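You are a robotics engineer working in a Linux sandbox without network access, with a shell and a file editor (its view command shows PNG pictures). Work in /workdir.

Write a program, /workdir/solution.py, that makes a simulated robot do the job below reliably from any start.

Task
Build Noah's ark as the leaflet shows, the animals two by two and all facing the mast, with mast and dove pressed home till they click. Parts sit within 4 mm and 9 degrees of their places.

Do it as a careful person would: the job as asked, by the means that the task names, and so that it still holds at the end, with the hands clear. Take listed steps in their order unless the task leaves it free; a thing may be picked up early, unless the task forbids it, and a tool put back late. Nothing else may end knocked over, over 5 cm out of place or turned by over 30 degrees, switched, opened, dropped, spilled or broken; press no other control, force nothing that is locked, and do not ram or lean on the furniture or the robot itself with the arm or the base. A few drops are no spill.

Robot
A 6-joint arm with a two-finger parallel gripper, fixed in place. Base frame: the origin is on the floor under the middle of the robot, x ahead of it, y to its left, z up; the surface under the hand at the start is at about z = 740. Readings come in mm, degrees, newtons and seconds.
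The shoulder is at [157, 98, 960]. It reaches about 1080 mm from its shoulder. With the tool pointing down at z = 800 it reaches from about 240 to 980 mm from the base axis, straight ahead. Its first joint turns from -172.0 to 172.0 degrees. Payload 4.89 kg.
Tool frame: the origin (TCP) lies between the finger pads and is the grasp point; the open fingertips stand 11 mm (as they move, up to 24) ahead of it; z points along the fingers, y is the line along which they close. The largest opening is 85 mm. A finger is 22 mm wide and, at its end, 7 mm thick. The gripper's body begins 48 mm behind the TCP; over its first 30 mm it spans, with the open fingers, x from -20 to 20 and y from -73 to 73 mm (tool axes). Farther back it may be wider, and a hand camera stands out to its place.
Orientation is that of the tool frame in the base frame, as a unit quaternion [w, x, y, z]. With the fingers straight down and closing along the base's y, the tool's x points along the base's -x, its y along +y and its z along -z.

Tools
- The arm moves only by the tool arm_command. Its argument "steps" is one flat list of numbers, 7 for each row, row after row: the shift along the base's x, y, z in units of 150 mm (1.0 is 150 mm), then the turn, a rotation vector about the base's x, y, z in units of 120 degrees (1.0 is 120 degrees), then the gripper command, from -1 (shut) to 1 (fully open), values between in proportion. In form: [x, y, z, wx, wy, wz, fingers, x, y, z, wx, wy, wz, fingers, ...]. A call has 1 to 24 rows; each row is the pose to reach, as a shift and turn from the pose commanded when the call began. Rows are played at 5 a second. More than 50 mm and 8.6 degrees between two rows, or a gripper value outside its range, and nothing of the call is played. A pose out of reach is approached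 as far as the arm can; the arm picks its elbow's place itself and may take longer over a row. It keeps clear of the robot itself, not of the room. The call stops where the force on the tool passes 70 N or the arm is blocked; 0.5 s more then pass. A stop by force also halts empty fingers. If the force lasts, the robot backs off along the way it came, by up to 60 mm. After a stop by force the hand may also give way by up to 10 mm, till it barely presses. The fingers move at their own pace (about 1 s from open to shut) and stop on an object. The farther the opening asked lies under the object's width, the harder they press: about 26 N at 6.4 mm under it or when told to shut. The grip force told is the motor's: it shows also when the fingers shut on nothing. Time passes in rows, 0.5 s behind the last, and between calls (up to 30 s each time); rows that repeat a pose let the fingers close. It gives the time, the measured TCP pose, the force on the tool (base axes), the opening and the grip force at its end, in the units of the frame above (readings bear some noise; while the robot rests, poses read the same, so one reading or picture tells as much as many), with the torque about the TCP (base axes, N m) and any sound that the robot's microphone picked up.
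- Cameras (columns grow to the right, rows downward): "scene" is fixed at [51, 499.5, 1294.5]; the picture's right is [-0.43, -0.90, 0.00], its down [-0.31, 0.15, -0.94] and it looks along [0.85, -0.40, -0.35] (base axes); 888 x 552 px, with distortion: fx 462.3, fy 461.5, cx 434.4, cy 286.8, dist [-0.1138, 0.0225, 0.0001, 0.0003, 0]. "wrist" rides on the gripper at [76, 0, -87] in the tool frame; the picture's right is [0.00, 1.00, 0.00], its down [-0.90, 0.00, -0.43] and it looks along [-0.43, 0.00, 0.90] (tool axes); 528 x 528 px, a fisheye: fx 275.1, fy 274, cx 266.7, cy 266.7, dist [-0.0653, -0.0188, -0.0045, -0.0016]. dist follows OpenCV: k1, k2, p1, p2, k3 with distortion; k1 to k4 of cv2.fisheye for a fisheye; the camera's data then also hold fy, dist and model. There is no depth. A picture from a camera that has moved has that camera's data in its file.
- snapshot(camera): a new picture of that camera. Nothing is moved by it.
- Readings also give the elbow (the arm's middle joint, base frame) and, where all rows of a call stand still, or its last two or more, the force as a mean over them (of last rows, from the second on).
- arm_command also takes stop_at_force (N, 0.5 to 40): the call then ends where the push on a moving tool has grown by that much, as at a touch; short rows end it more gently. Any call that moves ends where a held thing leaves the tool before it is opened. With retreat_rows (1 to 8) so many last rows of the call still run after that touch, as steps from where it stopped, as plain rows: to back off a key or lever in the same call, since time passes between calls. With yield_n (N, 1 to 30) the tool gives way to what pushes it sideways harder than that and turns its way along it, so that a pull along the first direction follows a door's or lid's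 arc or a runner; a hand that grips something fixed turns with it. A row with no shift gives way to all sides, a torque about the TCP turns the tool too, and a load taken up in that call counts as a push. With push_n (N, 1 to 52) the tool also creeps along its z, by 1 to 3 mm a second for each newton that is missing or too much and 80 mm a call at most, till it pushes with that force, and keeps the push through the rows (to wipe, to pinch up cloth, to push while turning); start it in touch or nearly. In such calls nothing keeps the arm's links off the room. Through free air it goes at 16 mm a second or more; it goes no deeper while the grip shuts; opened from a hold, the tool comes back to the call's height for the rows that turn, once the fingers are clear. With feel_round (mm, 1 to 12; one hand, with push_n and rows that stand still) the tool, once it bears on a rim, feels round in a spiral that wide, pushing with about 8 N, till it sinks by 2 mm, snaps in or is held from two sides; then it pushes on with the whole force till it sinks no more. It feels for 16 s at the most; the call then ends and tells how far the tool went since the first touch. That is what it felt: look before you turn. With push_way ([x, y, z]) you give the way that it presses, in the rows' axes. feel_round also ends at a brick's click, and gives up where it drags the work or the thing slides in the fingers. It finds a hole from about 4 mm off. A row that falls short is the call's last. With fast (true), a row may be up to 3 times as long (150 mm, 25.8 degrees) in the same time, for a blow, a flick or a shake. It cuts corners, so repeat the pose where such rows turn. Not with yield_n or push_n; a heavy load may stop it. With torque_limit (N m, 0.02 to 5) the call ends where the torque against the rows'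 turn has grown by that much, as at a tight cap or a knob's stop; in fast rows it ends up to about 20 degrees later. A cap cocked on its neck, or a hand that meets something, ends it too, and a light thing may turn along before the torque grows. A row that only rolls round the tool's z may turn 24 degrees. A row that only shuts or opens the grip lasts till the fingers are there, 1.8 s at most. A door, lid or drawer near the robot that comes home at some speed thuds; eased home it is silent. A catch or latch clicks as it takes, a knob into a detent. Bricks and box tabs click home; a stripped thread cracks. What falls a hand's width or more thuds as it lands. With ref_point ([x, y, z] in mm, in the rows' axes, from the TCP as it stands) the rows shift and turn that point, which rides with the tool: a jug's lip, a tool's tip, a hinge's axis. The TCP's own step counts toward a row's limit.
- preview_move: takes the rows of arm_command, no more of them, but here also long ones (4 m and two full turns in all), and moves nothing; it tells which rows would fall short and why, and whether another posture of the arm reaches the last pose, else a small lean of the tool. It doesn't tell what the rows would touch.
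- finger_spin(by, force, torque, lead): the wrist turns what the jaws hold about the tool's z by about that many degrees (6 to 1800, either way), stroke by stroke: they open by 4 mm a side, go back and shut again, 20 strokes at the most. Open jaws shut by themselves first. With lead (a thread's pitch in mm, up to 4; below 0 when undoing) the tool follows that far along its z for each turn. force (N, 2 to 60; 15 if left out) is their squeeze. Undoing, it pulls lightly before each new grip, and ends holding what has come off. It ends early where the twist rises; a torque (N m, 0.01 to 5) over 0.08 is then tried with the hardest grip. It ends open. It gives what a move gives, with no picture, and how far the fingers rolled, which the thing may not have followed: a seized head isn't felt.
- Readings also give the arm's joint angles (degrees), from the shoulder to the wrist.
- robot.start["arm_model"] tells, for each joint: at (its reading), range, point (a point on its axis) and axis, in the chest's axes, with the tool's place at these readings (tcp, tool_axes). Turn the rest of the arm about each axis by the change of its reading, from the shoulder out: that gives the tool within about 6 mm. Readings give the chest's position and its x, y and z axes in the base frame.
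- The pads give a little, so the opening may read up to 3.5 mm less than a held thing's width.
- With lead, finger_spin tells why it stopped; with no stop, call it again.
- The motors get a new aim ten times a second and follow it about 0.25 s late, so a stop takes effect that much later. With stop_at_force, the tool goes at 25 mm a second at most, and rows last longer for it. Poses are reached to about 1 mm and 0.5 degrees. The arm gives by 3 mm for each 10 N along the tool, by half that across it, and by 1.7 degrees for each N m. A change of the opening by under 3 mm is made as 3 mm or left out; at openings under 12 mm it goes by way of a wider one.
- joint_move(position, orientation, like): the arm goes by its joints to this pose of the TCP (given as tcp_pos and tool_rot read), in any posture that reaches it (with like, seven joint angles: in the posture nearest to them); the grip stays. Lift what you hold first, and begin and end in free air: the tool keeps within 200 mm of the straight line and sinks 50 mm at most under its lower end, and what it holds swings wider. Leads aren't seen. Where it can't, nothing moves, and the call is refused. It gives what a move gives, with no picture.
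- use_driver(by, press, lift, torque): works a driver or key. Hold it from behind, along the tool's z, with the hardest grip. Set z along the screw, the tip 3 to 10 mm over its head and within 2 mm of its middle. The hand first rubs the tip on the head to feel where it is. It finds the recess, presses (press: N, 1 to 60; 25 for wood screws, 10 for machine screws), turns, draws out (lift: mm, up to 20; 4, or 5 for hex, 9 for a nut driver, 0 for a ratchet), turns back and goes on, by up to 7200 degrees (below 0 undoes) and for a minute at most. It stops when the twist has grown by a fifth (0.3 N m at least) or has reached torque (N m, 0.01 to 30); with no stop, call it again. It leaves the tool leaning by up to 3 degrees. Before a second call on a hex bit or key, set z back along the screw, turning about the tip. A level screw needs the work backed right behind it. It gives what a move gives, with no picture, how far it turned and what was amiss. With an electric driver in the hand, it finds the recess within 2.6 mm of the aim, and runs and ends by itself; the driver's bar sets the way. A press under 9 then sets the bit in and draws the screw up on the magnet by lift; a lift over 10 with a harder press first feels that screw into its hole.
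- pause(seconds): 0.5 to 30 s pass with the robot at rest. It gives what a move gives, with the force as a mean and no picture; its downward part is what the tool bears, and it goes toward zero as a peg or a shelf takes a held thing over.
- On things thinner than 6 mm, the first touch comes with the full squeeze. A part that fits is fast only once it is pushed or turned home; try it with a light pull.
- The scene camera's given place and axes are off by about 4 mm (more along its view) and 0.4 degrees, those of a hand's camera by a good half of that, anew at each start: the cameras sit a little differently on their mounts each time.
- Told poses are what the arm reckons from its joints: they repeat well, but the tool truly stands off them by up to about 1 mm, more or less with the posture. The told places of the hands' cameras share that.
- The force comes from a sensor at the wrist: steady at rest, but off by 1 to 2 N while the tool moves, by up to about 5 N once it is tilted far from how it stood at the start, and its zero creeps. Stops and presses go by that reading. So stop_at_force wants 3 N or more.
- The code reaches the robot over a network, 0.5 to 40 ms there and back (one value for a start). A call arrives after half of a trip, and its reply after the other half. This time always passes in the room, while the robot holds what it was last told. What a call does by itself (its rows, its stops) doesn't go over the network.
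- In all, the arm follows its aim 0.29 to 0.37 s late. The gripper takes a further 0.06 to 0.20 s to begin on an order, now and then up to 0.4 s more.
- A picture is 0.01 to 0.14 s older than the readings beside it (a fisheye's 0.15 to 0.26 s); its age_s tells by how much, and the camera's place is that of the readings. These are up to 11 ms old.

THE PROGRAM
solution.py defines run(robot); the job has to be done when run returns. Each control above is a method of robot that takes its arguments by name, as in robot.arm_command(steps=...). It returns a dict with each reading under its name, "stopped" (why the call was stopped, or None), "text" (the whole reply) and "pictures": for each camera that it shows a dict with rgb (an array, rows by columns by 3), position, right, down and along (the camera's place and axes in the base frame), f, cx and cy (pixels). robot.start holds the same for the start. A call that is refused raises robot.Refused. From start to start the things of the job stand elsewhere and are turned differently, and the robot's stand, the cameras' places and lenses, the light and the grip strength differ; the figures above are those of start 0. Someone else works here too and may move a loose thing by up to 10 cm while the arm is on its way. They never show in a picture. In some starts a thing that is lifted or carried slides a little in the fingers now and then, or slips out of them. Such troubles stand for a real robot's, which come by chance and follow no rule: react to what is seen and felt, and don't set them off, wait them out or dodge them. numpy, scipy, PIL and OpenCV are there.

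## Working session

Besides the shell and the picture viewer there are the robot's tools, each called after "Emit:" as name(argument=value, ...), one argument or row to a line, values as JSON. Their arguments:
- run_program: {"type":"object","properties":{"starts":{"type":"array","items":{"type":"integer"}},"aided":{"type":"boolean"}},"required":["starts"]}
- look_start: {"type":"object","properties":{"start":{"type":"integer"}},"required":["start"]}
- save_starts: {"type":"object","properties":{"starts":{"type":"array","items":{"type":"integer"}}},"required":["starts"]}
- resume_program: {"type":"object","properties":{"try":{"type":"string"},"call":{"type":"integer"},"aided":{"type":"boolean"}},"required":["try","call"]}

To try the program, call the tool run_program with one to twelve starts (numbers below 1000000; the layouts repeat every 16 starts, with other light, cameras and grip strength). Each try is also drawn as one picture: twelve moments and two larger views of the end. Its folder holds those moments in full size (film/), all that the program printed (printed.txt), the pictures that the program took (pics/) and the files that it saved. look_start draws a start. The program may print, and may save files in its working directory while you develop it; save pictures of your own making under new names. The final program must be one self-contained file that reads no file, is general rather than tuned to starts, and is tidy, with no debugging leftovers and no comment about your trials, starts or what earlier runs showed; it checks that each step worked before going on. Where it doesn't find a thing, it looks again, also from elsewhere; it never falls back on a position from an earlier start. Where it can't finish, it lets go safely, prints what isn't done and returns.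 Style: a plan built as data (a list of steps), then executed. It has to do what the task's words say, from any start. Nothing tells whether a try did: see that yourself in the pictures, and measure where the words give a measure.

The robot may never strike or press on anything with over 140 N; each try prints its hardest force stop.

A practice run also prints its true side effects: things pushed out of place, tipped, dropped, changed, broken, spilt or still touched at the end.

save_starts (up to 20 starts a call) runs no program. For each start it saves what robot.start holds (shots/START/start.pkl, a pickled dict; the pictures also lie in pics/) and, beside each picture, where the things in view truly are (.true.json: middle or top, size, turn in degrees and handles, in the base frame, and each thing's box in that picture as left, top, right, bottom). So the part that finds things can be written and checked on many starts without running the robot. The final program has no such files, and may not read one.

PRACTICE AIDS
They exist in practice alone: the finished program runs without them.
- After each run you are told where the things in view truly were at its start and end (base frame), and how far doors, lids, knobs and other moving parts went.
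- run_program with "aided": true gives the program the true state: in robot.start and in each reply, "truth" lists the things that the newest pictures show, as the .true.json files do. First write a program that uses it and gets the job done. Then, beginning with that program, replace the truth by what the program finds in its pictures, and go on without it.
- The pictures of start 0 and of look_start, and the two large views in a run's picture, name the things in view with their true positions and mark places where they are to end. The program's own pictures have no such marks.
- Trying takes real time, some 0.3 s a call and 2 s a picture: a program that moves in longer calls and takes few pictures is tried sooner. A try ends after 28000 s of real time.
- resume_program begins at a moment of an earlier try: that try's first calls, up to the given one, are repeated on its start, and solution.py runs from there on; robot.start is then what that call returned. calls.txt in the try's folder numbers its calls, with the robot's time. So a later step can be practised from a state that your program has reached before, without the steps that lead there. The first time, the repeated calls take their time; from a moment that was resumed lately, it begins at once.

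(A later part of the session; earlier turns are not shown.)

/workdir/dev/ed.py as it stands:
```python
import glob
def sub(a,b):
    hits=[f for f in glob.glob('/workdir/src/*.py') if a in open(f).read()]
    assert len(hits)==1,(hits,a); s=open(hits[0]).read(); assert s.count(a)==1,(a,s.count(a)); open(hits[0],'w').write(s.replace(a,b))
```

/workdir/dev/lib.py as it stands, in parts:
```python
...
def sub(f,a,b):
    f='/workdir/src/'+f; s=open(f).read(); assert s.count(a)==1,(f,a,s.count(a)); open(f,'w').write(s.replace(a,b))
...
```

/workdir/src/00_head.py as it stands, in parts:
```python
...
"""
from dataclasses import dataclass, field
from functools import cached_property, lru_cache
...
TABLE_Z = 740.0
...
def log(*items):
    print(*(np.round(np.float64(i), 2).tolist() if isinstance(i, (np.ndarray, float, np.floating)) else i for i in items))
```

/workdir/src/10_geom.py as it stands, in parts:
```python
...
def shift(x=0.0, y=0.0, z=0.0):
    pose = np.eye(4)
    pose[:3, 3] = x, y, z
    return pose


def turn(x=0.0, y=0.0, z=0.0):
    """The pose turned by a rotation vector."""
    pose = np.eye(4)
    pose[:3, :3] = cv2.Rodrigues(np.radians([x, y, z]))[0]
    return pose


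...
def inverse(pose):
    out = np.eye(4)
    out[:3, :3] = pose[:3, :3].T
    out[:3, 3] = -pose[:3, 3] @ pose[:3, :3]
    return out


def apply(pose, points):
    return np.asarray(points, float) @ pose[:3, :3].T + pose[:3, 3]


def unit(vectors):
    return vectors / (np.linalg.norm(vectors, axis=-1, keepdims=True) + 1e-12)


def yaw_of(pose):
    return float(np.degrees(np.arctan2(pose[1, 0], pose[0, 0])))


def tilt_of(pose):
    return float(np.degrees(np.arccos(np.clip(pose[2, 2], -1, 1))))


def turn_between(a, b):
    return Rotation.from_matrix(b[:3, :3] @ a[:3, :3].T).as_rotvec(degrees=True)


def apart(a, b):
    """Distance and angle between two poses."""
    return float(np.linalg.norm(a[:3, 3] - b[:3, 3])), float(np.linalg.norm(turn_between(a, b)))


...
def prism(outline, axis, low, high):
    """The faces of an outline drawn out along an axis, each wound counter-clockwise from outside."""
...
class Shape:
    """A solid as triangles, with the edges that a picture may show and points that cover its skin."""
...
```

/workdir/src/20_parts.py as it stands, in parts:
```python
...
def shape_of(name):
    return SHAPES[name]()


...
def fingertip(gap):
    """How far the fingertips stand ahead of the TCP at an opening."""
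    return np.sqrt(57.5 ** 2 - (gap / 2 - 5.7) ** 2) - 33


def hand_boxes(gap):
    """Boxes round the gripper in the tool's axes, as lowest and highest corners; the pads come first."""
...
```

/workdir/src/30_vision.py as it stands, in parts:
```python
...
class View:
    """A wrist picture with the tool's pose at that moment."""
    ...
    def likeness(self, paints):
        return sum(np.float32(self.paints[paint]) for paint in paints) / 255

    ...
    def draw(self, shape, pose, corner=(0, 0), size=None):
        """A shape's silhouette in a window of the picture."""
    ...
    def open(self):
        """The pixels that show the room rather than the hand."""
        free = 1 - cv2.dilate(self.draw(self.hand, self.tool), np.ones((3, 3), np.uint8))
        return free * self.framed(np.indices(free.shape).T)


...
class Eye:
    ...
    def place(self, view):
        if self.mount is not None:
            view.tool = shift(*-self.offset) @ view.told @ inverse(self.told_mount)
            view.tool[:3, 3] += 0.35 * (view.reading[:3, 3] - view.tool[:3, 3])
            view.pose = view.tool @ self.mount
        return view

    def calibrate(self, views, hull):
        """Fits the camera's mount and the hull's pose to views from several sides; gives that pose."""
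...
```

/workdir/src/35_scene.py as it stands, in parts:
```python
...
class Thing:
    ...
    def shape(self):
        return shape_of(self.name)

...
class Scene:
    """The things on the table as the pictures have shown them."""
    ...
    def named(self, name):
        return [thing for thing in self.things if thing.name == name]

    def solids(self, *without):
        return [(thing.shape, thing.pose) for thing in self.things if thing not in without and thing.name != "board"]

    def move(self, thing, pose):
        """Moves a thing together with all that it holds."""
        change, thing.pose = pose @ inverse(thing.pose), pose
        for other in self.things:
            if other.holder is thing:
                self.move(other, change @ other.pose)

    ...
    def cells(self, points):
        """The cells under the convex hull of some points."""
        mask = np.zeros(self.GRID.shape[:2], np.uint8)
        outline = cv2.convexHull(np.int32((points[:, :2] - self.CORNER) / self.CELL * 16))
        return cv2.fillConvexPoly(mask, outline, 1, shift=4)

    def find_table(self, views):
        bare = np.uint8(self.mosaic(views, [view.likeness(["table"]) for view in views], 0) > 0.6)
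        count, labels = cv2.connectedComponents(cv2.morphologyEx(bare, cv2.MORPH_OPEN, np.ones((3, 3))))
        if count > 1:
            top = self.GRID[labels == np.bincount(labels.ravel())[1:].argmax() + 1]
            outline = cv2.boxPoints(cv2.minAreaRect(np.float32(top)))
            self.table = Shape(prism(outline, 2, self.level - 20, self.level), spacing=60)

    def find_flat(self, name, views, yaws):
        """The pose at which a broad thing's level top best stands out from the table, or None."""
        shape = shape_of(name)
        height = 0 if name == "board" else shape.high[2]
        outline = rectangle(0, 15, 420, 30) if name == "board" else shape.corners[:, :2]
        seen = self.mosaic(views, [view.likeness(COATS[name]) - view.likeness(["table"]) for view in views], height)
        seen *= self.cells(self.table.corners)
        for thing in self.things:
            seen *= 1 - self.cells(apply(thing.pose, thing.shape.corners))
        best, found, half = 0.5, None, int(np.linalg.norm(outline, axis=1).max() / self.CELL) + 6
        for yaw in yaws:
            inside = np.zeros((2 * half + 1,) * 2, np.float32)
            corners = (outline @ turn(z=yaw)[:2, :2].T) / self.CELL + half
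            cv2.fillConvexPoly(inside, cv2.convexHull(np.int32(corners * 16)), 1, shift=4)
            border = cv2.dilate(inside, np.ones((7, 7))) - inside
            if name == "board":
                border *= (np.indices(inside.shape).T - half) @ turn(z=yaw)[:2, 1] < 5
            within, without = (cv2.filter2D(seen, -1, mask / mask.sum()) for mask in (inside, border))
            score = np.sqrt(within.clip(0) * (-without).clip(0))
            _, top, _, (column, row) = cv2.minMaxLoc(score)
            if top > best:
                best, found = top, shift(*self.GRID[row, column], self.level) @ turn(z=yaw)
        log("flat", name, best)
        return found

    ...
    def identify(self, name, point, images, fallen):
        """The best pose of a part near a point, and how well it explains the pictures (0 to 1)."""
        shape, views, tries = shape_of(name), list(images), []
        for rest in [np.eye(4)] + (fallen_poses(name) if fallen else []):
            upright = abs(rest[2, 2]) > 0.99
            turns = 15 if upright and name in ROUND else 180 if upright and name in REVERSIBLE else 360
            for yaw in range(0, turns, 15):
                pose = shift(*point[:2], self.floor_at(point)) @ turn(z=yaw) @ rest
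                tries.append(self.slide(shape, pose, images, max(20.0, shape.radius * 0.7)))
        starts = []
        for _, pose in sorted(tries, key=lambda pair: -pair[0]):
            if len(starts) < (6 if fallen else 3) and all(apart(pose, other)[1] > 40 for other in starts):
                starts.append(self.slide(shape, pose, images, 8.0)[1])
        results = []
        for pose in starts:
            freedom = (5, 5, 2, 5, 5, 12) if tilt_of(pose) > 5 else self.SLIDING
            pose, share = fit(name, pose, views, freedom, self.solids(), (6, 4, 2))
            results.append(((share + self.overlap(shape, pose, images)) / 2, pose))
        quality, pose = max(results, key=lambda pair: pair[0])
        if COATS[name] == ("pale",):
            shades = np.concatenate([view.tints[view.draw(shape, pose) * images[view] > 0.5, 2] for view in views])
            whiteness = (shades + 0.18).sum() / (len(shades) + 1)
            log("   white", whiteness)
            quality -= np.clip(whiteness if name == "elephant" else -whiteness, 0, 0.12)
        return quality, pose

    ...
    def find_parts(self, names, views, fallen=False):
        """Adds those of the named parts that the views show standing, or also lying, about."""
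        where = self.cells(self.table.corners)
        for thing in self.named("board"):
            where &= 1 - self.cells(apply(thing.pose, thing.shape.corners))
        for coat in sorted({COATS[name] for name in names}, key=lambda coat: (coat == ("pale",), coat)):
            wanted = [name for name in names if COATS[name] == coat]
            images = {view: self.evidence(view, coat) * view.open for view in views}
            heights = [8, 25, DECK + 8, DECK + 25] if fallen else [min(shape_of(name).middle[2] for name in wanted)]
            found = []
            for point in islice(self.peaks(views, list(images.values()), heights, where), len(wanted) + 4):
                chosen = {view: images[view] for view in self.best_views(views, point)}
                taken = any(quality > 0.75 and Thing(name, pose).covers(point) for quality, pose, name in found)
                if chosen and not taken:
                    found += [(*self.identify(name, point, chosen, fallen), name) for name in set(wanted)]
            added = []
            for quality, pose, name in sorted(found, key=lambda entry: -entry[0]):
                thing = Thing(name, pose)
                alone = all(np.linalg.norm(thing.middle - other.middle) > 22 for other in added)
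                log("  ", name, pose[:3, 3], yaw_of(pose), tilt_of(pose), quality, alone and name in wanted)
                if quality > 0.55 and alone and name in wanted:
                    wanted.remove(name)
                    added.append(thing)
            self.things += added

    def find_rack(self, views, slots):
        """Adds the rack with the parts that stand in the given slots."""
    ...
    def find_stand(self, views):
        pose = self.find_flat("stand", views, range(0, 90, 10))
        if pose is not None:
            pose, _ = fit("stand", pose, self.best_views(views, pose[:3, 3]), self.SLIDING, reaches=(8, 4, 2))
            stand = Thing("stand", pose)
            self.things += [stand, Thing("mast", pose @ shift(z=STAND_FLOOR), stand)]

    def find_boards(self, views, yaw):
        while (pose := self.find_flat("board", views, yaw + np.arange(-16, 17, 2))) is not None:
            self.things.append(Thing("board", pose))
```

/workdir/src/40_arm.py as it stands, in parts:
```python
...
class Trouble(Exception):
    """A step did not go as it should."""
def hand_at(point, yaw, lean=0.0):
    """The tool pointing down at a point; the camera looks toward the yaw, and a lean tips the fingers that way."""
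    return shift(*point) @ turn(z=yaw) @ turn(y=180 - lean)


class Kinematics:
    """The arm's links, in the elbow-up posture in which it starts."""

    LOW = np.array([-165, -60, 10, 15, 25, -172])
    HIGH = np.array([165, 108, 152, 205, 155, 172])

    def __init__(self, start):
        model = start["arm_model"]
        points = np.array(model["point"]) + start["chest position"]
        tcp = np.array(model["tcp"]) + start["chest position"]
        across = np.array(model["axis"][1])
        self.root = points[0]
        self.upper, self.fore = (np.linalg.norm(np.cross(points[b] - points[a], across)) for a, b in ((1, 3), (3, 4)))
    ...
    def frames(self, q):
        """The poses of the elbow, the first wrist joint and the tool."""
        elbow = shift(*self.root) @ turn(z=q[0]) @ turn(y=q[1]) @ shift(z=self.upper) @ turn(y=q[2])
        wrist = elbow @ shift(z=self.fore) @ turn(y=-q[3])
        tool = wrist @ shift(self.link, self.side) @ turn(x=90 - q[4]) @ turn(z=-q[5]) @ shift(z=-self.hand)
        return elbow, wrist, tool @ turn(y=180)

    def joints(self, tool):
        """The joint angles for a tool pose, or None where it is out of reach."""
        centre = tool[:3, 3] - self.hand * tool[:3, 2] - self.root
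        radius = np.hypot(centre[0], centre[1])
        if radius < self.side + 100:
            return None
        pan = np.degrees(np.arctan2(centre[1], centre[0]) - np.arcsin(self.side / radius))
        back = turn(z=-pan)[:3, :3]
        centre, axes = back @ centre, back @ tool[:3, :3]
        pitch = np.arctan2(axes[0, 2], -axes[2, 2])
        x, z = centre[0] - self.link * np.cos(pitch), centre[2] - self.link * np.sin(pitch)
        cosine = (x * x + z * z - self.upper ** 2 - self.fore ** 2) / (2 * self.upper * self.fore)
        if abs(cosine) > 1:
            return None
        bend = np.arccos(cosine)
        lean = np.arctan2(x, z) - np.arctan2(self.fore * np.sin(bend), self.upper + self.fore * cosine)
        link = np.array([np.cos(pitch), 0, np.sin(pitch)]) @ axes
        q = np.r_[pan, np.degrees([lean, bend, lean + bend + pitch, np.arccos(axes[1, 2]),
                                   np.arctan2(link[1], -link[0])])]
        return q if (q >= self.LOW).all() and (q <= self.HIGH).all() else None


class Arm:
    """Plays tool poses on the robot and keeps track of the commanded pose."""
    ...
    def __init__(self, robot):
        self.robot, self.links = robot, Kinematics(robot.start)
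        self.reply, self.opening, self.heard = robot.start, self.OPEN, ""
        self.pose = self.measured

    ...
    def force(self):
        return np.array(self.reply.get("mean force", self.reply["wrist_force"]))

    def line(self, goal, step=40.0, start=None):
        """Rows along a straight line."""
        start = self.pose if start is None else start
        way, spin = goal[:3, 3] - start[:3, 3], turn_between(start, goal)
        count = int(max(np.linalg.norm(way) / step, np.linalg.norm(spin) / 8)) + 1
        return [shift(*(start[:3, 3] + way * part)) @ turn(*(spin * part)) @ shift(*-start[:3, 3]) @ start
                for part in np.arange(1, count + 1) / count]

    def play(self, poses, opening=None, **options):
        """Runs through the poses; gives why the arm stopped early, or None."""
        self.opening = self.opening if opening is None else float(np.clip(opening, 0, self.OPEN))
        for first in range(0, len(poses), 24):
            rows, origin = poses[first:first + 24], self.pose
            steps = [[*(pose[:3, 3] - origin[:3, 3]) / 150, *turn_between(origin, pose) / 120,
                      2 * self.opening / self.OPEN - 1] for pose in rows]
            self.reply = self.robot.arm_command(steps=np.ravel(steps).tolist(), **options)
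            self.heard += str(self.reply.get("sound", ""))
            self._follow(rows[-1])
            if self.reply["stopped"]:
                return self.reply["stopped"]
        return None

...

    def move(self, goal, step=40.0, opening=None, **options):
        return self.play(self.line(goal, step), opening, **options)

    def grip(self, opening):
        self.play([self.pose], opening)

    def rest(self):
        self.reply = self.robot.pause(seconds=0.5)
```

```bash
cd /workdir && python - <<'E'
exec(open('/workdir/dev/ed.py').read())
sub('''(shades + 0.18).sum() / (len(shades) + 1)
            log("   white", whiteness)
''','''(shades + 0.12).sum() / (len(shades) + 1)
''')
sub("best, found, half = 0.5,","best, found, half = 0.42,")
sub("border = cv2.dilate(inside, np.ones((7, 7))) - inside","border = cv2.dilate(inside, np.ones((9, 9))) - cv2.dilate(inside, np.ones((3, 3)))")
sub("/ self.CELL) + 6","/ self.CELL) + 7")
sub('''                log("  ", name, pose[:3, 3], yaw_of(pose), tilt_of(pose), quality, alone and name in wanted)
                if quality > 0.55 and alone and name in wanted:
''','''                if quality > 0.6 and alone and name in wanted:
                    log("  found", name, pose[:3, 3], yaw_of(pose), tilt_of(pose), quality)
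''')
sub('''    def find_boards(self, views, yaw):
        while (pose := self.find_flat("board", views, yaw + np.arange(-16, 17, 2))) is not None:
            self.things.append(Thing("board", pose))
''','''    def find_boards(self, views, yaw):
        for _ in range(3):
            pose = self.find_flat("board", views, yaw + np.arange(-20, 21, 2))
            if pose is None:
                return
            self.things.append(Thing("board", pose))

    def remove(self, thing):
        """Forgets a thing and all that it holds."""
        self.things.remove(thing)
        for other in [other for other in self.things if other.holder is thing]:
            self.remove(other)

    def gone(self, view):
        """The things in whose place a view shows the bare table."""
        bare, gone = view.likeness(["table"]), []
        for thing in self.things:
            if thing.holder is None and thing.name != "board":
                mask = view.draw(thing.shape, thing.pose)
                if bare[(mask & view.open) > 0].sum() > max(0.35 * mask.sum(), 150):
                    gone.append(thing)
        return gone
''')
sub('''            self.heard += str(self.reply.get("sound", ""))
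''','''            self.clicks += "click" in self.reply["text"].lower()
''')
sub('''self.reply, self.opening, self.heard = robot.start, self.OPEN, ""''','''self.reply, self.opening, self.clicks = robot.start, self.OPEN, 0''')
sub('''    def move(self, goal, step=40.0, opening=None, **options):
        return self.play(self.line(goal, step), opening, **options)
''','''    def move(self, goal, step=40.0, opening=None, **options):
        return self.play(self.line(goal, step), opening, **options)

    def feel(self, goal, force=4.0, step=4.0):
        """Lines up over a goal and goes down to it until something is touched; tells whether that happened."""
        self.pose = self.measured
        above = shift(z=self.pose[2, 3] - goal[2, 3]) @ goal
        return bool(self.play(self.line(above, step) + self.line(goal, step, above), stop_at_force=force))
''')
E
cat > src/50_plan.py <<'E'
# ---------------------------------------------------------------- grasps and ways

# For each part: its width in the fingers, how far down it the fingertips may go, and the places along it to grip.
GRIPS = {"lion": (14, 14, (0,)), "elephant": (14, 16, (0,)), "sheep": (14, 14, (0,)), "giraffe": (14, 26, (0,)),
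         "dove": (12, 18, (0,)), "gable": (6, 36, (0,)), "wall": (6, 20, (0, -32, 32)),
         "roof": (10, 36.5, (0, -20, 20, -38, 38)), "rainbow": (8, 100, (0,)), "blue doll": (20.5, 16, (0,)),
         "purple doll": (20.5, 16, (0,)), "mast": (12, 57, (0,)), "ring": (30, 3, (0,))}
PICK_ROOM, RELEASE_ROOM = 14.0, 8.0


@dataclass(eq=False)
class Grasp:
    tool: np.ndarray
    width: float
    cost: float


def clearance(tool, boxes, points):
    """The least distance from points to boxes that ride with the tool."""
    local = np.float32(apply(inverse(tool), points))
    local = local[((local > boxes[:, 0].min(0) - 25) & (local < boxes[:, 1].max(0) + 25)).all(1)][:, None]
    outside = np.maximum(np.float32(boxes[:, 0]) - local, local - np.float32(boxes[:, 1])).clip(0)
    return float(np.sqrt((outside ** 2).sum(2).min(initial=25 ** 2)))


def lowest(tool, boxes):
    return tool[2, 3] + np.minimum(boxes[:, 0] * tool[2, :3], boxes[:, 1] * tool[2, :3]).sum(1).min()


@lru_cache(None)
def grasps_of(name):
    """The ways to hold an upright part, as tool poses in the part's axes; the best first."""
    width, floor, places = GRIPS[name]
    grasps = []
    for x, yaw, lean in product(places, range(0, 360, 15 if name in ROUND else 180), (0, 12, -12, 25, -25, 38, -38, 50, -50)):
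        pinch = floor + 10 * np.cos(np.radians(lean)) + 11 * np.sin(np.radians(abs(lean)))
        tool = hand_at((x, 0, pinch), yaw, lean) @ shift(z=10 - fingertip(width))
        if clearance(tool, hand_boxes(width)[-3:], shape_of(name).skin) > 1:
            grasps.append(Grasp(tool, width, abs(x) / 10 + abs(lean) / 8))
    return sorted(grasps, key=lambda grasp: grasp.cost)


def hover(name, pose, grasp):
    """The tool's pose straight above a grasp, with the fingertips clear of the part."""
    tool = pose @ grasp.tool
    top = apply(pose, shape_of(name).corners)[:, 2].max()
    return shift(z=max(top + 12 - lowest(tool, hand_boxes(grasp.width)[:2]), 40)) @ tool


class Planner:
    """Finds grasps and ways that keep clear of everything in the scene but one part."""

    def __init__(self, scene, links, part=None):
        self.scene, self.links, self.part = scene, links, part
        skins = [apply(thing.pose, thing.shape.skin) for thing in scene.things if thing is not part]
        self.points = np.concatenate(skins + [np.zeros((1, 3))])

    def near(self, point, radius):
        return self.points[np.linalg.norm(self.points[:, :2] - point[:2], axis=1) < radius]

    def access(self, pose, grasp, room):
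        """The cost of coming straight down to a grasp with some room in the fingers; infinite where it can't be."""
        tool, above = pose @ grasp.tool, hover(self.part.name, pose, grasp)
        boxes = hand_boxes(grasp.width + room)
        if any(self.links.joints(end) is None for end in (tool, shift(z=25) @ above)):
            return np.inf
        if lowest(tool, boxes) < self.scene.level + 1 or lowest(tool, boxes[4:]) < self.scene.level + 6:
            return np.inf
        points = self.near(apply(tool, (0, 0, -90)), 220)
        least = min(clearance(shift(z=z) @ tool, boxes, points) for z in np.linspace(0, above[2, 3] - tool[2, 3], 4))
        return 20 / least - 0.8 if least > 1.5 else np.inf

    def best(self, start, goals, limit=np.inf):
        """The cheapest way to take the part from a pose to one of the goals: cost, grasp and goal."""
        choice = limit, None, None
        for grasp in grasps_of(self.part.name):
            if grasp.cost >= choice[0]:
                break
            first = grasp.cost + self.access(start, grasp, PICK_ROOM)
            for goal in goals:
                if first + 0.3 < choice[0] and (cost := first + self.access(goal, grasp, RELEASE_ROOM)) < choice[0]:
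                    choice = cost, grasp, goal
        return choice

    def free_spots(self, toward):
        """Places on the table with room for the part, the handiest first."""
        scene, size = self.scene, np.linalg.norm(self.part.shape.corners[:, :2], axis=1).max()
        free = cv2.erode(scene.cells(scene.table.corners), np.ones((9, 9)))
        for thing in scene.things:
            if thing is not self.part:
                free &= 1 - scene.cells(apply(thing.pose, thing.shape.corners))
        room = cv2.distanceTransform(free, cv2.DIST_L2, 5) * scene.CELL - size
        way = sum(np.linalg.norm(scene.GRID - end[:2, 3], axis=2) for end in (self.part.pose, toward))
        reach = np.linalg.norm(scene.GRID - self.links.root[:2], axis=2)
        cost = np.where(room > 8, way - 8 * room.clip(0, 40) + 2 * (abs(reach - 620) - 120).clip(0), np.inf)
        while cost.min() < np.inf:
            spot = scene.GRID[np.unravel_index(cost.argmin(), cost.shape)]
            yield shift(*spot, scene.level)
            cost[np.linalg.norm(scene.GRID - spot, axis=2) < 70] = np.inf

    def next_move(self, goals):
        """A grasp and a goal for the part; where no grasp serves both, a free spot from which to grasp it anew."""
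        direct, grasp, goal = self.best(self.part.pose, goals)
        choice = direct - 14, grasp, goal
        for spot in islice(self.free_spots(goals[0]), 6 if choice[0] > 0 else 0):
            for yaw in range(0, 360, 30):
                rest = spot @ turn(z=yaw)
                there, grasp, _ = self.best(self.part.pose, [rest], choice[0])
                onward, again, _ = self.best(rest, goals, choice[0] - there) if grasp else (0, None, None)
                if again:
                    choice = there + onward, grasp, rest
            if choice[1]:
                break
        if not choice[1]:
            raise Trouble("there is no way to grasp it")
        return choice[1:]

    def across(self, start, goal, straight):
        """Rows that turn the joints evenly; with straight, the TCP keeps to a line. None if out of reach."""
        ends = [self.links.joints(start, slack=4), self.links.joints(goal)]
        if ends[0] is None or ends[1] is None:
            return None
        count = int(max(apart(start, goal)[0] / 45, apart(start, goal)[1] / 8)) + 1
        while True:
            rows = [start] + [self.links.frames(q)[2] for q in np.linspace(*ends, count + 1)[1:-1]] + [goal]
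            if straight:
                rows = [shift(*(point - row[:3, 3])) @ row
                        for row, point in zip(rows, np.linspace(start[:3, 3], goal[:3, 3], count + 1))]
            if (np.array([apart(*pair) for pair in zip(rows, rows[1:])]) < (46, 8.1)).all():
                return rows[1:] if all(self.links.joints(row, slack=4) is not None for row in rows) else None
            count += 1 + count // 8

    def way(self, start, goal, boxes):
        """The lowest clear way from one pose to another: the top of the rise, and the rows across from there."""
        low, high = sorted((start[2, 3], goal[2, 3]))
        for margin, z, straight in product((16, 5), np.arange(high, max(high, TABLE_Z + 340) + 1, 15), (True, False)):
            ends = [shift(z=z - pose[2, 3]) @ pose for pose in (start, goal)]
            rows = self.across(*ends, straight)
            if rows is None:
                continue
            between = [shift(*(a[:3, 3] - b[:3, 3]) / 2) @ b for a, b in zip(ends[:1] + rows, rows)]
            points = self.points[self.points[:, 2] > min(lowest(row, boxes) for row in rows + ends) - 25]
            if all(clearance(row, boxes, points) > margin and lowest(row, boxes) > self.scene.level + margin
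                   for row in rows + between):
                return ends[0], rows
        raise Trouble("there is no clear way")


E
cat > src/60_build.py <<'E'
# ---------------------------------------------------------------- the job

@dataclass(frozen=True)
class Step:
    """A part, where its foot goes in the hull's axes, and how deep it goes into what takes it."""
    part: str
    at: tuple
    depth: float
    yaw: float = 0.0
    clicks: bool = False
    on: str = "hull"

    def seats(self, hull):
        """The poses in which the part is rightly in place."""
        every = 30 if self.part in ROUND else 180 if self.part in REVERSIBLE else 360
        return [hull @ shift(*self.at) @ turn(z=self.yaw + spin) for spin in range(0, 360, every)]


PLAN = [
    Step("gable", (36, 0, 40), 6, yaw=90), Step("gable", (-36, 0, 40), 6, yaw=90),
    Step("wall", (0, 26, 47), 40, on="gable"), Step("wall", (0, -26, 47), 40, on="gable"),
    Step("roof", (0, 0, 80), 10, on="wall"),
    Step("giraffe", (88, 27, 41), 5), Step("giraffe", (88, -27, 41), 5),
    Step("elephant", (-88, 27, 41), 5), Step("elephant", (-88, -27, 41), 5),
    Step("lion", (141, 27, 41), 5), Step("lion", (141, -27, 41), 5),
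    Step("sheep", (-141, 27, 41), 5), Step("sheep", (-141, -27, 41), 5),
    Step("purple doll", (-187, 21, 41), 5), Step("blue doll", (-187, -21, 41), 5),
    Step("mast", (187, 0, 31), 15, clicks=True),
    Step("ring", (187, 0, 113), 44, on="mast"),
    Step("dove", (187, 0, 145), 12, clicks=True, on="ring"),
    Step("rainbow", (0, 60, 40), 6),
]

# Tool poses for pictures: bearings from the robot for the first look, then x, y, z, yaw and lean about the hull.
FIRST_BEARINGS = ((-25, 20, 65), (40, 0, -45, -70))
CALIBRATION = ((-140, -20, 190, 0, 0), (-100, -20, 150, 90, 0), (0, -60, 170, 90, 25), (0, -20, 170, -160, 0),
               (100, -20, 150, 90, 0), (140, -20, 190, 180, 0))
SURVEY = ((300, 0, 230, 60, 0), (450, -190, 210, 90, 0), (230, -190, 210, 90, 0), (10, -190, 210, 90, 0),
          (-210, -190, 210, 90, 0), (-430, -190, 210, 90, 0), (-280, 0, 230, 90, 0))
ATTEMPTS = 6


class Builder:
    """Carries out the steps."""

    def __init__(self, robot):
        self.robot, self.arm, self.eye, self.scene = robot, Arm(robot), Eye(), Scene()
        self.hull, self.done, self.lost_at = None, {}, []
        self.held = self.grasp = self.in_hand = None

    # ---- moving and looking

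    def planner(self, part=None):
        return Planner(self.scene, self.arm.links, part or self.held)

    def travel(self, goal, opening=None):
        """Goes up, across and down to a pose."""
        arm = self.arm
        boxes = hand_boxes(min(max(arm.gap, opening or 0), arm.OPEN))
        if self.held:
            corners = apply(self.in_hand, self.held.shape.corners)
            corners = np.r_[corners, corners - 6 * arm.pose[2, :3]]
            boxes = np.r_[boxes, [(corners.min(0), corners.max(0))]]
        top, rows = self.planner().way(arm.pose, goal, boxes)
        rise = arm.line(top, 30) + [top] if apart(arm.pose, top)[0] > 1 else []
        fall = rows[-1:] + arm.line(goal, 25, rows[-1]) if apart(rows[-1], goal)[0] > 1 else []
        self.check(arm.play(rise + rows + fall, opening))

    def check(self, stopped=None):
        """Raises if the held part is gone or a move was stopped."""
        if self.held and abs(self.arm.gap - self.grasp.width) > 3.6:
            self.lose(self.held, self.arm.pose[:3, 3])
            raise Trouble("it is not in the fingers")
        if stopped:
            raise Trouble(stopped)

    def lose(self, thing, where):
        log("LOST", thing.name, where)
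        self.scene.remove(thing)
        self.lost_at.append(np.array(where))
        self.done = {step: part for step, part in self.done.items() if part in self.scene.things}
        if thing is self.held:
            self.held = None

    def picture(self):
        self.arm.rest()
        picture = self.robot.snapshot(camera="wrist")["pictures"]["wrist"]
        return self.eye.place(View(picture, self.arm.measured, min(self.arm.gap, self.arm.OPEN)))

    def look(self):
        """A picture, after which the things that have left their places are forgotten."""
        view = self.picture()
        for thing in self.scene.gone(view):
            if thing is not self.held and thing is not self.hull:
                self.lose(thing, thing.middle)
        return view

    def views_from(self, poses):
        """Pictures from some poses, or from as near to them as the arm reaches."""
        views = []
        for pose in poses:
            inward = unit(self.arm.links.root[:2] - pose[:2, 3])
            for back in (0, 30, -30, 60, -60, 100, -100, 150, 200):
                if self.arm.links.joints(shift(*back * inward) @ pose) is not None:
                    try:
                        self.travel(shift(*back * inward) @ pose, None if self.held else Arm.OPEN)
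                    except Trouble:
                        continue
                    views.append(self.picture())
                    break
        return views

    def round_hull(self, hull, stations):
        front = hull if hull[:2, 1] @ hull[:2, 3] > 0 else hull @ turn(z=180)
        return self.views_from([front @ hand_at(station[:3], *station[3:]) for station in stations])

    # ---- finding things

    def survey(self):
        """Finds the hull, calibrates the camera on it and finds everything else."""
        scene, views, hull = self.scene, [], None
        for bearings in FIRST_BEARINGS:
            views += self.views_from([turn(z=bearing) @ hand_at((560, 0, TABLE_Z + 360), 0) for bearing in bearings])
            scene.find_table(views)
            hull = scene.find_flat("hull", views, range(0, 180, 3)) if scene.table else None
            if hull is not None:
                break
        else:
            raise Trouble("the hull is not to be seen")
        self.hull = Thing("hull", hull)
        scene.things = [self.hull]
        scene.find_rack(views, RACK_SLOTS)
        scene.find_stand(views)
        close = self.round_hull(hull, CALIBRATION)
        fits = [fit("hull", hull @ turn(z=spin), close, scene.SLIDING, reaches=(10, 6, 3)) for spin in (0, 180)]
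        self.hull.pose = hull = self.eye.calibrate(close, max(fits, key=lambda pair: pair[1])[0])
        log("hull", [pair[1] for pair in fits], hull[:3, 3], yaw_of(hull), self.eye.last)
        views = [self.eye.place(view) for view in views] + close + self.round_hull(hull, SURVEY)
        scene.things = [self.hull]
        scene.find_table(views)
        scene.find_boards(views, yaw_of(hull) + (hull[:2, 1] @ hull[:2, 3] < 0) * 180)
        self.find_missing(views, False)

    def missing(self):
        return list((Counter(step.part for step in PLAN) - Counter(thing.name for thing in self.scene.things)).elements())

    def find_missing(self, views, fallen):
        scene = self.scene
        if not scene.named("rack"):
            scene.find_rack(views, RACK_SLOTS)
        if not scene.named("stand"):
            scene.find_stand(views)
        scene.find_parts(self.missing(), views)
        if fallen and self.missing():
            scene.find_parts(self.missing(), views, True)

    def search(self, name):
        """Looks for lost things: where they were last, and then all over the table if the named part is lacking."""
        views = []
        while self.lost_at:
            x, y, _ = self.lost_at.pop()
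            frame = shift(x, y, self.scene.level) @ turn(z=np.degrees(np.arctan2(y, x)))
            views += self.views_from([frame @ hand_at((0, side * 90, 210), -side * 35) for side in (-1, 0, 1)])
            self.find_missing(views, True)
        if not self.loose(name):
            self.find_missing(views + self.round_hull(self.hull.pose, SURVEY + CALIBRATION[2:3]), True)
        if not self.loose(name):
            raise Trouble("it is not to be found")

    def loose(self, name):
        return [thing for thing in self.scene.named(name) if thing not in self.done.values()]

    def refit(self, thing, view, freedom, reaches=(6, 3, 2)):
        """Corrects a thing's pose by a close view; gives the share of its edges that were seen."""
        pose, share = fit(thing.name, thing.pose, [view], freedom, self.scene.solids(thing), reaches, thing.pose)
        log("   refit", thing.name, (inverse(thing.pose) @ pose)[:3, 3], turn_between(np.eye(4), inverse(thing.pose) @ pose), share)
        if share > 0.45:
            self.scene.move(thing, pose)
        return share

    # ---- handling a part

    def pick(self, thing, grasp):
        arm = self.arm
        self.travel(hover(thing.name, thing.pose, grasp), grasp.width + PICK_ROOM)
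        view, before = self.look(), thing.pose
        if thing not in self.scene.things:
            raise Trouble("it has been moved")
        if thing.holder:
            self.refit(thing.holder, view, (5, 5, 0.1, 0.05, 0.05, 3))
        if self.refit(thing, view, (2, 1, 0.2, 0.5, 0.3, 1) if thing.holder else (5, 5, 0.2, 0.1, 0.1, 8)) < 0.45:
            self.lose(thing, thing.middle)
            raise Trouble("it is not as it was seen")
        if apart(before, thing.pose)[0] > 4:
            raise Trouble("it has been moved")
        tool = thing.pose @ grasp.tool
        if arm.feel(tool, 5, 5):
            arm.move(hover(thing.name, thing.pose, grasp), 20)
            raise Trouble("the fingers met something")
        arm.grip(0)
        self.held, self.grasp, self.in_hand, thing.holder = thing, grasp, inverse(grasp.tool), None
        self.in_hand = shift(*(inverse(arm.measured) @ tool)[:3, 3] * (1, 0, 1)) @ self.in_hand
        log("   grip", arm.gap, arm.force, (inverse(arm.measured) @ tool)[:3, 3])
        self.check()
        self.check(arm.move(shift(z=25) @ arm.pose, 8))

    def weigh_up(self, view):
        """Measures how the part sits in the fingers."""
        thing = self.held
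        frame = shift(*view.tool[:3, 3]) @ turn(z=yaw_of(view.tool))
        pose, share = fit(thing.name, view.tool @ self.in_hand, [view], (0.15, 0.3, 6, 0.2, 0.3, 0.3), self.scene.solids(thing), (8, 5, 3, 2), frame)
        log("   in hand", fit.last[:6], share)
        if share > 0.45:
            self.in_hand = inverse(view.tool) @ pose
        thing.pose = view.tool @ self.in_hand

    def tool_for(self, pose):
        return pose @ inverse(self.in_hand)

    def height_over(self, pose):
        return (self.arm.measured @ self.in_hand)[2, 3] - pose[2, 3]

    def release(self, pose):
        arm, thing = self.arm, self.held
        arm.grip(self.grasp.width + RELEASE_ROOM)
        self.held, thing.pose = None, pose
        self.check(arm.move(shift(z=hover(thing.name, pose, self.grasp)[2, 3] - arm.pose[2, 3]) @ arm.pose, 15))

    def set_down(self, pose):
        """Stands the held part on the table."""
        self.travel(self.tool_for(shift(z=30) @ pose))
        self.weigh_up(self.look())
        self.arm.feel(self.tool_for(shift(z=-3) @ pose), 3)
        log("   down", self.height_over(pose), self.arm.force)
        self.check()
        self.release(pose)

    def insert(self, step, seat):
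        """Puts the held part in its place."""
        arm, thing, local = self.arm, self.held, inverse(self.hull.pose) @ seat
        self.travel(self.tool_for(shift(z=step.depth + 25) @ seat))
        view = self.look()
        self.weigh_up(view)
        if self.refit(self.hull, view, (5, 5, 0.1, 0.05, 0.05, 2)) < 0.45:
            raise Trouble("the hull has moved")
        seat = self.hull.pose @ local
        self.check(arm.move(self.tool_for(shift(z=step.depth + 9) @ seat), 10))
        for x, y in ((0, 0), (1.2, 0), (-1.2, 0), (0, 1.2), (0, -1.2), (2.4, 0), (-2.4, 0)):
            tool = shift(*unit(arm.pose[:2, 0]) * x + arm.pose[:2, 1] * y) @ self.tool_for(seat)
            touched = arm.feel(shift(z=-25) @ tool)
            log("   feel", x, y, touched, self.height_over(seat), arm.force, (inverse(seat) @ arm.measured @ self.in_hand)[:3, 3])
            self.check()
            if self.height_over(seat) < (step.depth - 3 if step.clicks else 2):
                break
            self.check(arm.move(shift(z=4) @ arm.pose))
        if step.clicks:
            arm.play([arm.pose] * 12, push_n=30, push_way=[0, 0, -1])
            log("   press", self.height_over(seat), arm.reply["text"])
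            arm.move(shift(z=arm.force[2] * 0.3) @ arm.pose)
            self.weigh_up(self.picture())
            log("   pressed", self.height_over(seat), arm.force)
        self.release(shift(z=self.height_over(seat)) @ seat)
        thing.holder = self.hull
        self.refit(thing, self.look(), (1, 1, 3, 2, 2, 2))
        log("   placed", (inverse(self.hull.pose) @ thing.pose)[:3, 3])
        self.done[step] = thing

    def advance(self, step):
        """Takes the step's part to its place, or to a spot where it can be grasped better."""
        self.search(step.part)
        thing = self.loose(step.part)[0]
        seats = step.seats(self.hull.pose)
        grasp, goal = self.planner(thing).next_move(seats)
        log(step.part, "t", self.arm.reply["t"], "grasp", grasp.tool[:3, 3], grasp.cost, goal[:3, 3])
        self.pick(thing, grasp)
        if any(goal is seat for seat in seats):
            self.insert(step, goal)
        else:
            self.set_down(goal)

    def carry_out(self, step):
        for _ in range(ATTEMPTS):
            try:
                self.advance(step)
            except Trouble as trouble:
                print(f"{step.part}: {trouble}")
                if self.held:
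                    raise
            if step in self.done:
                return


def run(robot):
    builder = Builder(robot)
    builder.survey()
    for step in PLAN:
        builder.carry_out(step)
E
python - <<'E'
exec(open('/workdir/dev/ed.py').read())
sub('from dataclasses import dataclass, field','from collections import Counter\nfrom dataclasses import dataclass')
sub('''    def joints(self, tool):
        """The joint angles for a tool pose, or None where it is out of reach."""''','''    def joints(self, tool, slack=0):
        """The joint angles for a tool pose, or None where they pass their limits by more than the slack."""''')
sub("(q >= self.LOW).all() and (q <= self.HIGH).all()","(q >= self.LOW - slack).all() and (q <= self.HIGH + slack).all()")
sub('''[-165, -60, 10, 15, 25, -172]''','''[-165, -60, 12, 15, 25, -170]''')
sub('''[165, 108, 152, 205, 155, 172]''','''[165, 108, 150, 205, 155, 170]''')
E
cat > dev/t10.py <<'E'
exec(open('dev/lib.py').read())
K=Kinematics(pickle.load(open('shots/0/start.pkl','rb')))
for s in map(int,sys.argv[1].split(',')):
    th,tc=pickle.load(open(f'dev/scene{s}.pkl','rb')); sc=Scene(); sc.things=[Thing(n,p) for n,p in th]; sc.table=Shape(prism(cv2.convexHull(np.float32(tc[:,:2]))[:,0],2,720,740),spacing=60)
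    H=sc.things[0].pose; done=[]; print('start',s); cur=hand_at((560,0,1000),0)
    for st in PLAN:
        t=[x for x in sc.named(st.part) if x not in done][0]; t0=time.time(); out=st.part
        for k in range(3):
            seats=st.seats(H); pl=Planner(sc,K,t)
            try:
                g,goal=pl.next_move(seats); out+=f' [x{g.tool[0,3]:.0f} lean{180-tilt_of(g.tool):.0f} cl{20/(pl.access(t.pose,g,PICK_ROOM)+.8):.0f},{20/(pl.access(goal,g,RELEASE_ROOM)+.8):.0f}'
                Planner(sc,K).way(cur,hover(t.name,t.pose,g),hand_boxes(g.width+14))
                c=apply(inverse(g.tool),t.shape.corners); top,rows=pl.way(shift(z=25)@t.pose@g.tool,shift(z=st.depth+25)@goal@g.tool,np.r_[hand_boxes(g.width),[(c.min(0),c.max(0)+[0,0,6])]])
                out+=f' h{(top@inverse(g.tool))[2,3]-740:.0f} n{len(rows)}]'
            except Trouble as e: out+=' !!!!'+str(e); t.pose=seats[0]; break
            t.pose=goal; cur=hover(t.name,goal,g)
            if any(goal is x for x in seats): break
        done.append(t); print(out,f'{time.time()-t0:.0f}s',end='; ')
    print()
E
timeout 500 python dev/t10.py 1,4,6,9,13,15 2>&1 | tail -30
```

```text
start 1
gable [x-0 lean0 cl19,25 h71 n12] 1s; gable [x-0 lean0 cl19,23 h71 n12] 0s; wall [x-0 lean0 cl3,14 h127 n11] 0s; wall [x43 lean50 cl3,14 h110 n37] [x-0 lean0 cl23,14 h142 n28] 8s; roof !!!!there is no way to grasp it 1s; giraffe [x0 lean0 cl25,14 h131 n19] 1s; giraffe [x-3 lean12 cl25,3 h131 n19] 1s; elephant [x-0 lean0 cl25,11 h131 n6] 0s; elephant [x-0 lean0 cl21,11 h131 n5] 0s; lion [x-0 lean0 cl25,9 h146 n8] 0s; lion [x-0 lean0 cl21,9 h146 n9] 0s; sheep [x-0 lean0 cl25,9 h101 n17] 0s; sheep [x-0 lean0 cl25,9 h116 n11] 0s; purple doll [x-0 lean0 cl25,11 h130 n12] 3s; blue doll [x-3 lean12 cl25,7 h116 n10] 14s; mast [x-3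 lean12 cl25,18 h71 n12] 1s; ring [x-3 lean12 cl25,14 !!!!there is no clear way 1s; dove [x-0 lean0 cl25,10 h182 n6] 0s; rainbow [x-0 lean0 cl25,25 h101 n9] 0s; 
start 4
gable [x-0 lean0 cl19,25 h71 n13] 0s; gable [x-0 lean0 cl19,23 h71 n13] 0s; wall [x-0 lean0 cl3,14 h142 n10] 0s; wall [x-43 lean50 cl3,20 h95 n4] [x-0 lean0 cl25,14 h127 n6] 7s; roof [x0 lean0 cl25,23 h145 n33] 0s; giraffe [x-0 lean0 cl25,14 h116 n4] 0s; giraffe [x-3 lean12 cl9,3 h176 n9] 1s; elephant [x-0 lean0 cl6,11 h161 n4] 0s; elephant [x-0 lean0 cl25,11 h131 n10] 0s; lion [x-0 lean0 cl25,9 h146 n5] 0s; lion [x-0 lean0 cl25,9 h146 n12] 0s; sheep [x-0 lean0 cl25,9 h161 n19] 0s; sheep [x-0 lean0 cl25,9 h116 n5] 0s; purple doll [x-0 lean0 cl25,11 h161 n11] 3s; blue doll [x-3 lean12 cl25,7 h116 n15] 15s; mast [x-0 lean0 cl25,16 h71 n12] 2s; ring [x-0 lean0 cl25,14 h182 n4] 1s; dove [x-0 lean0 cl25,10 h182 n6] 0s; rainbow [x-0 lean0 cl25,25 h116 n8] 0s; 
start 6
gable [x-0 lean0 cl19,25 h71 n12] 0s; gable [x-0 lean0 cl19,23 h71 n12] 0s; wall [x-0 lean0 cl3,14 h127 n11] 0s; wall [x43 lean50 cl3,14 h110 n28] [x-0 lean0 cl25,14 h142 n28] 7s; roof [x9 lean38 cl25,25 h190 n30] 1s; giraffe [x-0 lean0 cl25,14 h161 n28] 0s; giraffe [x-3 lean12 cl24,3 h116 n28] 1s; elephant [x3 lean12 cl24,25 h75 n16] [x-0 lean0 cl25,11 h161 n10] 1s; elephant [x-0 lean0 cl8,11 h131 n5] 0s; lion [x-0 lean0 cl24,9 h146 n16] 0s; lion [x-0 lean0 cl25,9 h146 n5] 0s; sheep [x-0 lean0 cl25,9 h161 n9] 0s; sheep [x-0 lean0 cl16,9 !!!!there is no clear way 0s; purple doll [x-0 lean0 cl25,11 h161 n12] 3s; blue doll [x-3 lean12 cl25,7 h116 n11] 13s; mast [x-0 lean0 cl25,16 h71 n11] 2s; ring [x0 lean0 cl25,14 h182 n8] 2s; dove [x-0 lean0 cl25,10 h182 n18] 0s; rainbow [x3 lean12 cl25,25 h86 n9] 0s; 
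start 9
gable [x-0 lean0 cl19,25 h71 n12] 0s; gable [x-0 lean0 cl19,23 h71 n12] 0s; wall [x-0 lean0 cl3,14 h142 n8] 0s; wall [x43 lean50 cl3,14 h110 n26] [x-0 lean0 cl25,14 h127 n23] 5s; roof [x-0 lean0 cl25,23 h145 n22] 0s; giraffe [x-3 lean12 cl18,3 !!!!there is no clear way 0s; giraffe [x-3 lean12 cl24,3 h131 n6] 0s; elephant [x-0 lean0 cl22,11 h161 n5] 0s; elephant [x-0 lean0 cl7,11 h131 n4] 0s; lion [x-0 lean0 cl25,9 h161 n10] 0s; lion [x-0 lean0 cl25,9 h146 n5] 0s; sheep [x-0 lean0 cl25,9 h116 n5] 0s; sheep [x0 lean0 cl25,9 h116 n13] 0s; purple doll [x-0 lean0 cl25,11 h116 n12] 3s; blue doll [x3 lean12 cl25,7 h116 n19] 11s; mast [x-0 lean0 cl25,16 h71 n20] 2s; ring [x-0 lean0 cl25,14 h182 n8] 2s; dove [x0 lean0 cl25,10 h182 n15] 0s; rainbow [x9 lean38 cl25,25 h116 n8] 0s; 
start 13
gable [x-0 lean0 cl19,25 h71 n12] 0s; gable [x-0 lean0 cl19,23 h71 n12] 0s; wall [x-0 lean0 cl3,14 h127 n10] 0s; wall [x-43 lean50 cl3,25 h110 n28] [x-0 lean0 cl25,14 h127 n18] 7s; roof [x-9 lean38 cl18,25 h190 n11] 0s; giraffe [x-0 lean0 cl25,14 h161 n8] 0s; giraffe [x-3 lean12 cl25,3 h116 n6] 0s; elephant [x-0 lean0 cl25,11 h161 n10] 0s; elephant [x-0 lean0 cl25,11 h131 n23] 0s; lion [x-3 lean12 cl9,4 h161 n4] 0s; lion [x-0 lean0 cl25,9 h146 n19] 0s; sheep [x-0 lean0 cl12,9 h101 n20] 0s; sheep [x-0 lean0 cl25,9 h116 n6] 0s; purple doll [x0 lean0 cl25,11 h161 n12] 2s; blue doll [x-1 lean12 cl19,7 h161 n11] 3s; mast [x-3 lean12 cl25,18 h71 n12] 1s; ring [x-3 lean12 cl19,14 h182 n3] 1s; dove [x-3 lean12 cl25,11 h197 n6] 0s; rainbow [x-3 lean12 cl25,25 h86 n9] 0s; 
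start 15
gable [x-0 lean0 cl19,25 h71 n10] 0s; gable [x-0 lean0 cl19,23 h71 n10] 0s; wall [x-0 lean0 cl3,14 h142 n9] 0s; wall [x-43 lean50 cl3,15 h125 n26] [x-0 lean0 cl25,14 h127 n18] 7s; roof [x-3 lean12 cl25,23 h160 n10] 0s; giraffe [x-0 lean0 cl25,14 h131 n13] 0s; giraffe [x-3 lean12 cl19,3 h116 n5] 0s; elephant !!!!there is no way to grasp it 11s; elephant [x-0 lean0 cl25,11 h131 n20] 0s; lion [x0 lean0 cl25,9 h146 n10] 0s; lion [x-0 lean0 cl25,9 h146 n28] 1s; sheep [x-0 lean0 cl25,9 h161 n11] 0s; sheep [x-0 lean0 cl24,9 h101 n7] 0s; purple doll [x-0 lean0 cl25,11 h161 n12] 2s; blue doll [x-2 lean12 cl25,7 h161 n11] 10s; mast [x-0 lean0 cl25,16 h71 n12] 2s; ring [x-0 lean0 cl25,14 h182 n6] 1s; dove [x-0 lean0 cl25,10 h182 n22] 0s; rainbow [x-0 lean0 cl25,25 h101 n9] 0s; 
```

```bash
cd /workdir && cat > dev/tail.py <<'E'


import pickle, traceback
_picture, _run, _N = Builder.picture, run, [0]
def _pic(self):
    v = _picture(self)
    pickle.dump(dict(rgb=v.rgb, lens=v.lens.__dict__, told=v.told, reading=v.reading, tool=v.tool, pose=v.pose, gap=v.gap, truth=self.arm.reply.get("truth"),
                     things=[(t.name, t.pose) for t in self.scene.things], table=self.scene.table and self.scene.table.corners, held=self.held and (self.held.name, self.in_hand)), open(f"v{_N[0]:03d}.pkl", "wb"))
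    print(f"#{_N[0]}", end=" "); _N[0] += 1
    return v
Builder.picture = _pic
E
cat > dev/build.sh <<'E'
cd /workdir && cat src/*.py "$@" > solution.py && python -c "exec(open('solution.py').read())" && wc -l solution.py
E
python - <<'E'
exec(open('/workdir/dev/ed.py').read())
sub('''            if grasp.cost >= choice[0]:
                break''','''            if grasp.cost + 2 * bool(choice[1]) * (grasp.cost > 0) >= choice[0]:
                break''')
E
sh dev/build.sh dev/tail.py
```

```text
1479 solution.py
```

Emit:
run_program(
  starts=[0],
  aided=true,
)

```text
start 0: the program ran to its end; ended at 673 s after 403 calls; force stops 0; side effects: none; picture: runs/006_start0/film.png
truly, at the start (base frame, mm): ark hull middle [752.0, 91.0, 763.0], turned -89.0 degrees; cabin gable middle [595.0, 451.0, 782.0], turned -79.0 degrees; cabin wall middle [649.0, 462.0, 764.0], turned -79.0 degrees; cabin gable middle [703.0, 472.0, 782.0], turned -79.0 degrees; cabin wall middle [757.0, 483.0, 764.0], turned -79.0 degrees; cabin roof middle [556.0, -389.0, 766.0], turned 134.0 degrees; wooden sheep middle [584.0, -84.0, 760.0], turned 16.0 degrees; wooden giraffe middle [540.0, 286.0, 782.0], turned 58.0 degrees; wooden lion middle [647.0, 301.0, 764.0], turned 85.0 degrees; wooden elephant middle [521.0, 103.0, 764.0], turned 125.0 degrees; wooden lion middle [576.0, 206.0, 764.0], turned 149.0 degrees; wooden elephant middle [586.0, -192.0, 764.0], turned 160.0 degrees; wooden sheep middle [580.0, 145.0, 760.0], turned 157.0 degrees; wooden giraffe middle [571.0, -258.0, 782.0], turned 119.0 degrees; blue peg doll middle [498.0, -81.0, 767.0], turned 165.0 degrees; purple peg doll middle [670.0, -170.0, 767.0], turned 169.0 degrees
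truly, at the end (base frame, mm): ark hull middle [752.0, 91.0, 763.0], turned -89.0 degrees; cabin gable middle [753.0, 55.0, 813.0], turned 1.0 degrees; cabin wall middle [778.0, 91.0, 805.0], turned -89.0 degrees; cabin gable middle [751.0, 127.0, 813.0], turned 1.0 degrees; cabin wall middle [726.0, 90.0, 805.0], turned -89.0 degrees; cabin roof middle [752.0, 91.0, 843.0], turned -89.0 degrees; wooden sheep middle [722.0, 229.0, 796.0], turned -89.0 degrees; wooden giraffe middle [726.0, 0.0, 818.0], turned -89.0 degrees; wooden lion middle [727.0, -51.0, 800.0], turned -89.0 degrees; wooden elephant middle [777.0, 179.0, 800.0], turned -89.0 degrees; wooden lion middle [781.0, -49.0, 800.0], turned -89.0 degrees; wooden elephant middle [723.0, 177.0, 800.0], turned -89.0 degrees; wooden sheep middle [776.0, 231.0, 796.0], turned -89.0 degrees; wooden giraffe middle [780.0, 1.0, 818.0], turned -89.0 degrees; blue peg doll middle [727.0, 278.0, 803.0], turned 133.0 degrees; purple peg doll middle [769.0, 277.0, 803.0], turned 135.0 degrees
 mast [0.45, 0.02, -0.5] [-0.09, -0.58, -0.08] 0.87
   placed [187.45, 0.04, 36.91]
ring t 574.9 grasp [-0.0, 0.0, 26.74] 0.0 [755.59, -96.1, 850.83]
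#67    refit ring [-0.06, -0.2, 0.02] [-0.0, -0.01, 1.33] 1.0
   grip 31.3 [-0.36, 0.06, 0.68] [-0.24, 0.37, -0.46]
#68    in hand [0.0, -0.14, 0.11, -0.02, 0.05, -0.02] 0.88
   refit hull [0.52, -0.08, 0.02] [0.0, -0.01, -0.04] 0.99
   feel 0 0 True 5.96 [-0.8, -0.6, -0.4] [0.09, -0.73, 5.96]
   feel 1.2 0 True 5.66 [-0.5, -0.4, 1.0] [-0.54, 0.34, 5.66]
   feel -1.2 0 True 5.56 [0.0, -0.3, 0.1] [1.39, 0.15, 5.56]
   feel 0 1.2 True 5.66 [-0.4, -0.8, 0.5] [-0.01, 0.54, 5.66]
   feel 0 -1.2 True 5.56 [-0.7, -0.3, 0.3] [-0.62, -1.74, 5.55]
   feel 2.4 0 True 5.56 [-0.3, -0.2, 0.3] [-2.28, -0.37, 5.56]
   feel -2.4 0 True 5.26 [-0.4, -0.4, -0.1] [2.66, -0.16, 5.25]
#69    refit ring [0.04, -0.25, -2.41] [0.45, 0.49, -0.19] 0.98
   placed [187.09, 0.26, 120.04]
dove t 615.5 grasp [-0.0, 0.0, 42.5] 0.0 [755.25, -96.61, 882.88]
#70    refit dove [-0.32, 0.18, 0.01] [0.01, -0.01, 0.08] 0.84
   grip 11.9 [-0.15, -0.95, 0.66] [-0.75, 0.4, -0.67]
#71    in hand [0.03, -0.16, 0.35, 0.03, -0.13, -0.05] 0.81
   refit hull [-1.05, -0.15, 0.01] [-0.0, -0.02, 0.03] 0.97
   feel 0 0 True 6.38 [-0.2, -0.7, 1.4] [0.04, 0.68, 6.38]
   press 3.98 t: 644.1
tcp_pos: [756.1, -95.4, 928.4]
tool_rot: [0.005, 0.698, 0.716, 0.0]
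wrist_force: [-2.6, 0.0, 30.8]
mean force: [-2.2, -0.3, 25.74]
ft_torque: [0.1, 0.09, 0.04]
finger_gap: 11.9
gripper_force: 25.8
joint angles: [-18.7, 32.2, 0.0, 80.3, 113.0, 90.3, 69.8]
elbow: [277.1, -65.9, 1319.1]
joints allow a turn about the tool's z of: [100.0, -240.0]
chest position: [-0.6, 0.3, 960.0]
chest axes: [[1.0, 0.0, 0.0008], [0.0, 1.0, -0.0001], [-0.0008, 0.0001, 1.0]]
heard: snap, snap
#72    in hand [0.03, -0.11, 1.41, 0.01, -0.21, -0.01] 0.82
   pressed 5.39 [-1.31, -0.86, 15.04]
#73    refit dove [-0.16, 0.47, 0.85] [-0.23, -0.07, 0.42] 0.83
   placed [186.84, 0.49, 151.24]
rainbow t 650.0 grasp [3.01, 0.0, 126.23] 1.5 [811.74, 92.64, 778.08]
#74    refit rack [1.14, 0.43, -0.07] [0.03, -0.0, 0.15] 0.99
   refit rainbow [-1.05, -0.02, 0.04] [0.05, -0.04, 0.21] 0.79
   grip 8.2 [-1.0, -0.38, 0.82] [-0.34, -0.42, 0.59]
#75    in hand [-0.02, -0.48, 1.59, -0.01, 0.08, -0.08] 0.85
   refit hull [-0.27, 0.24, 0.02] [-0.01, -0.0, 0.01] 0.96
   feel 0 0 True -0.77 [-0.5, -0.5, 0.6] [-0.61, 0.11, -0.77]
#76    refit rainbow [-0.1, -1.7, 0.73] [-1.73, -0.59, 1.03] 0.62
   placed [-0.1, 58.29, 39.96]
```

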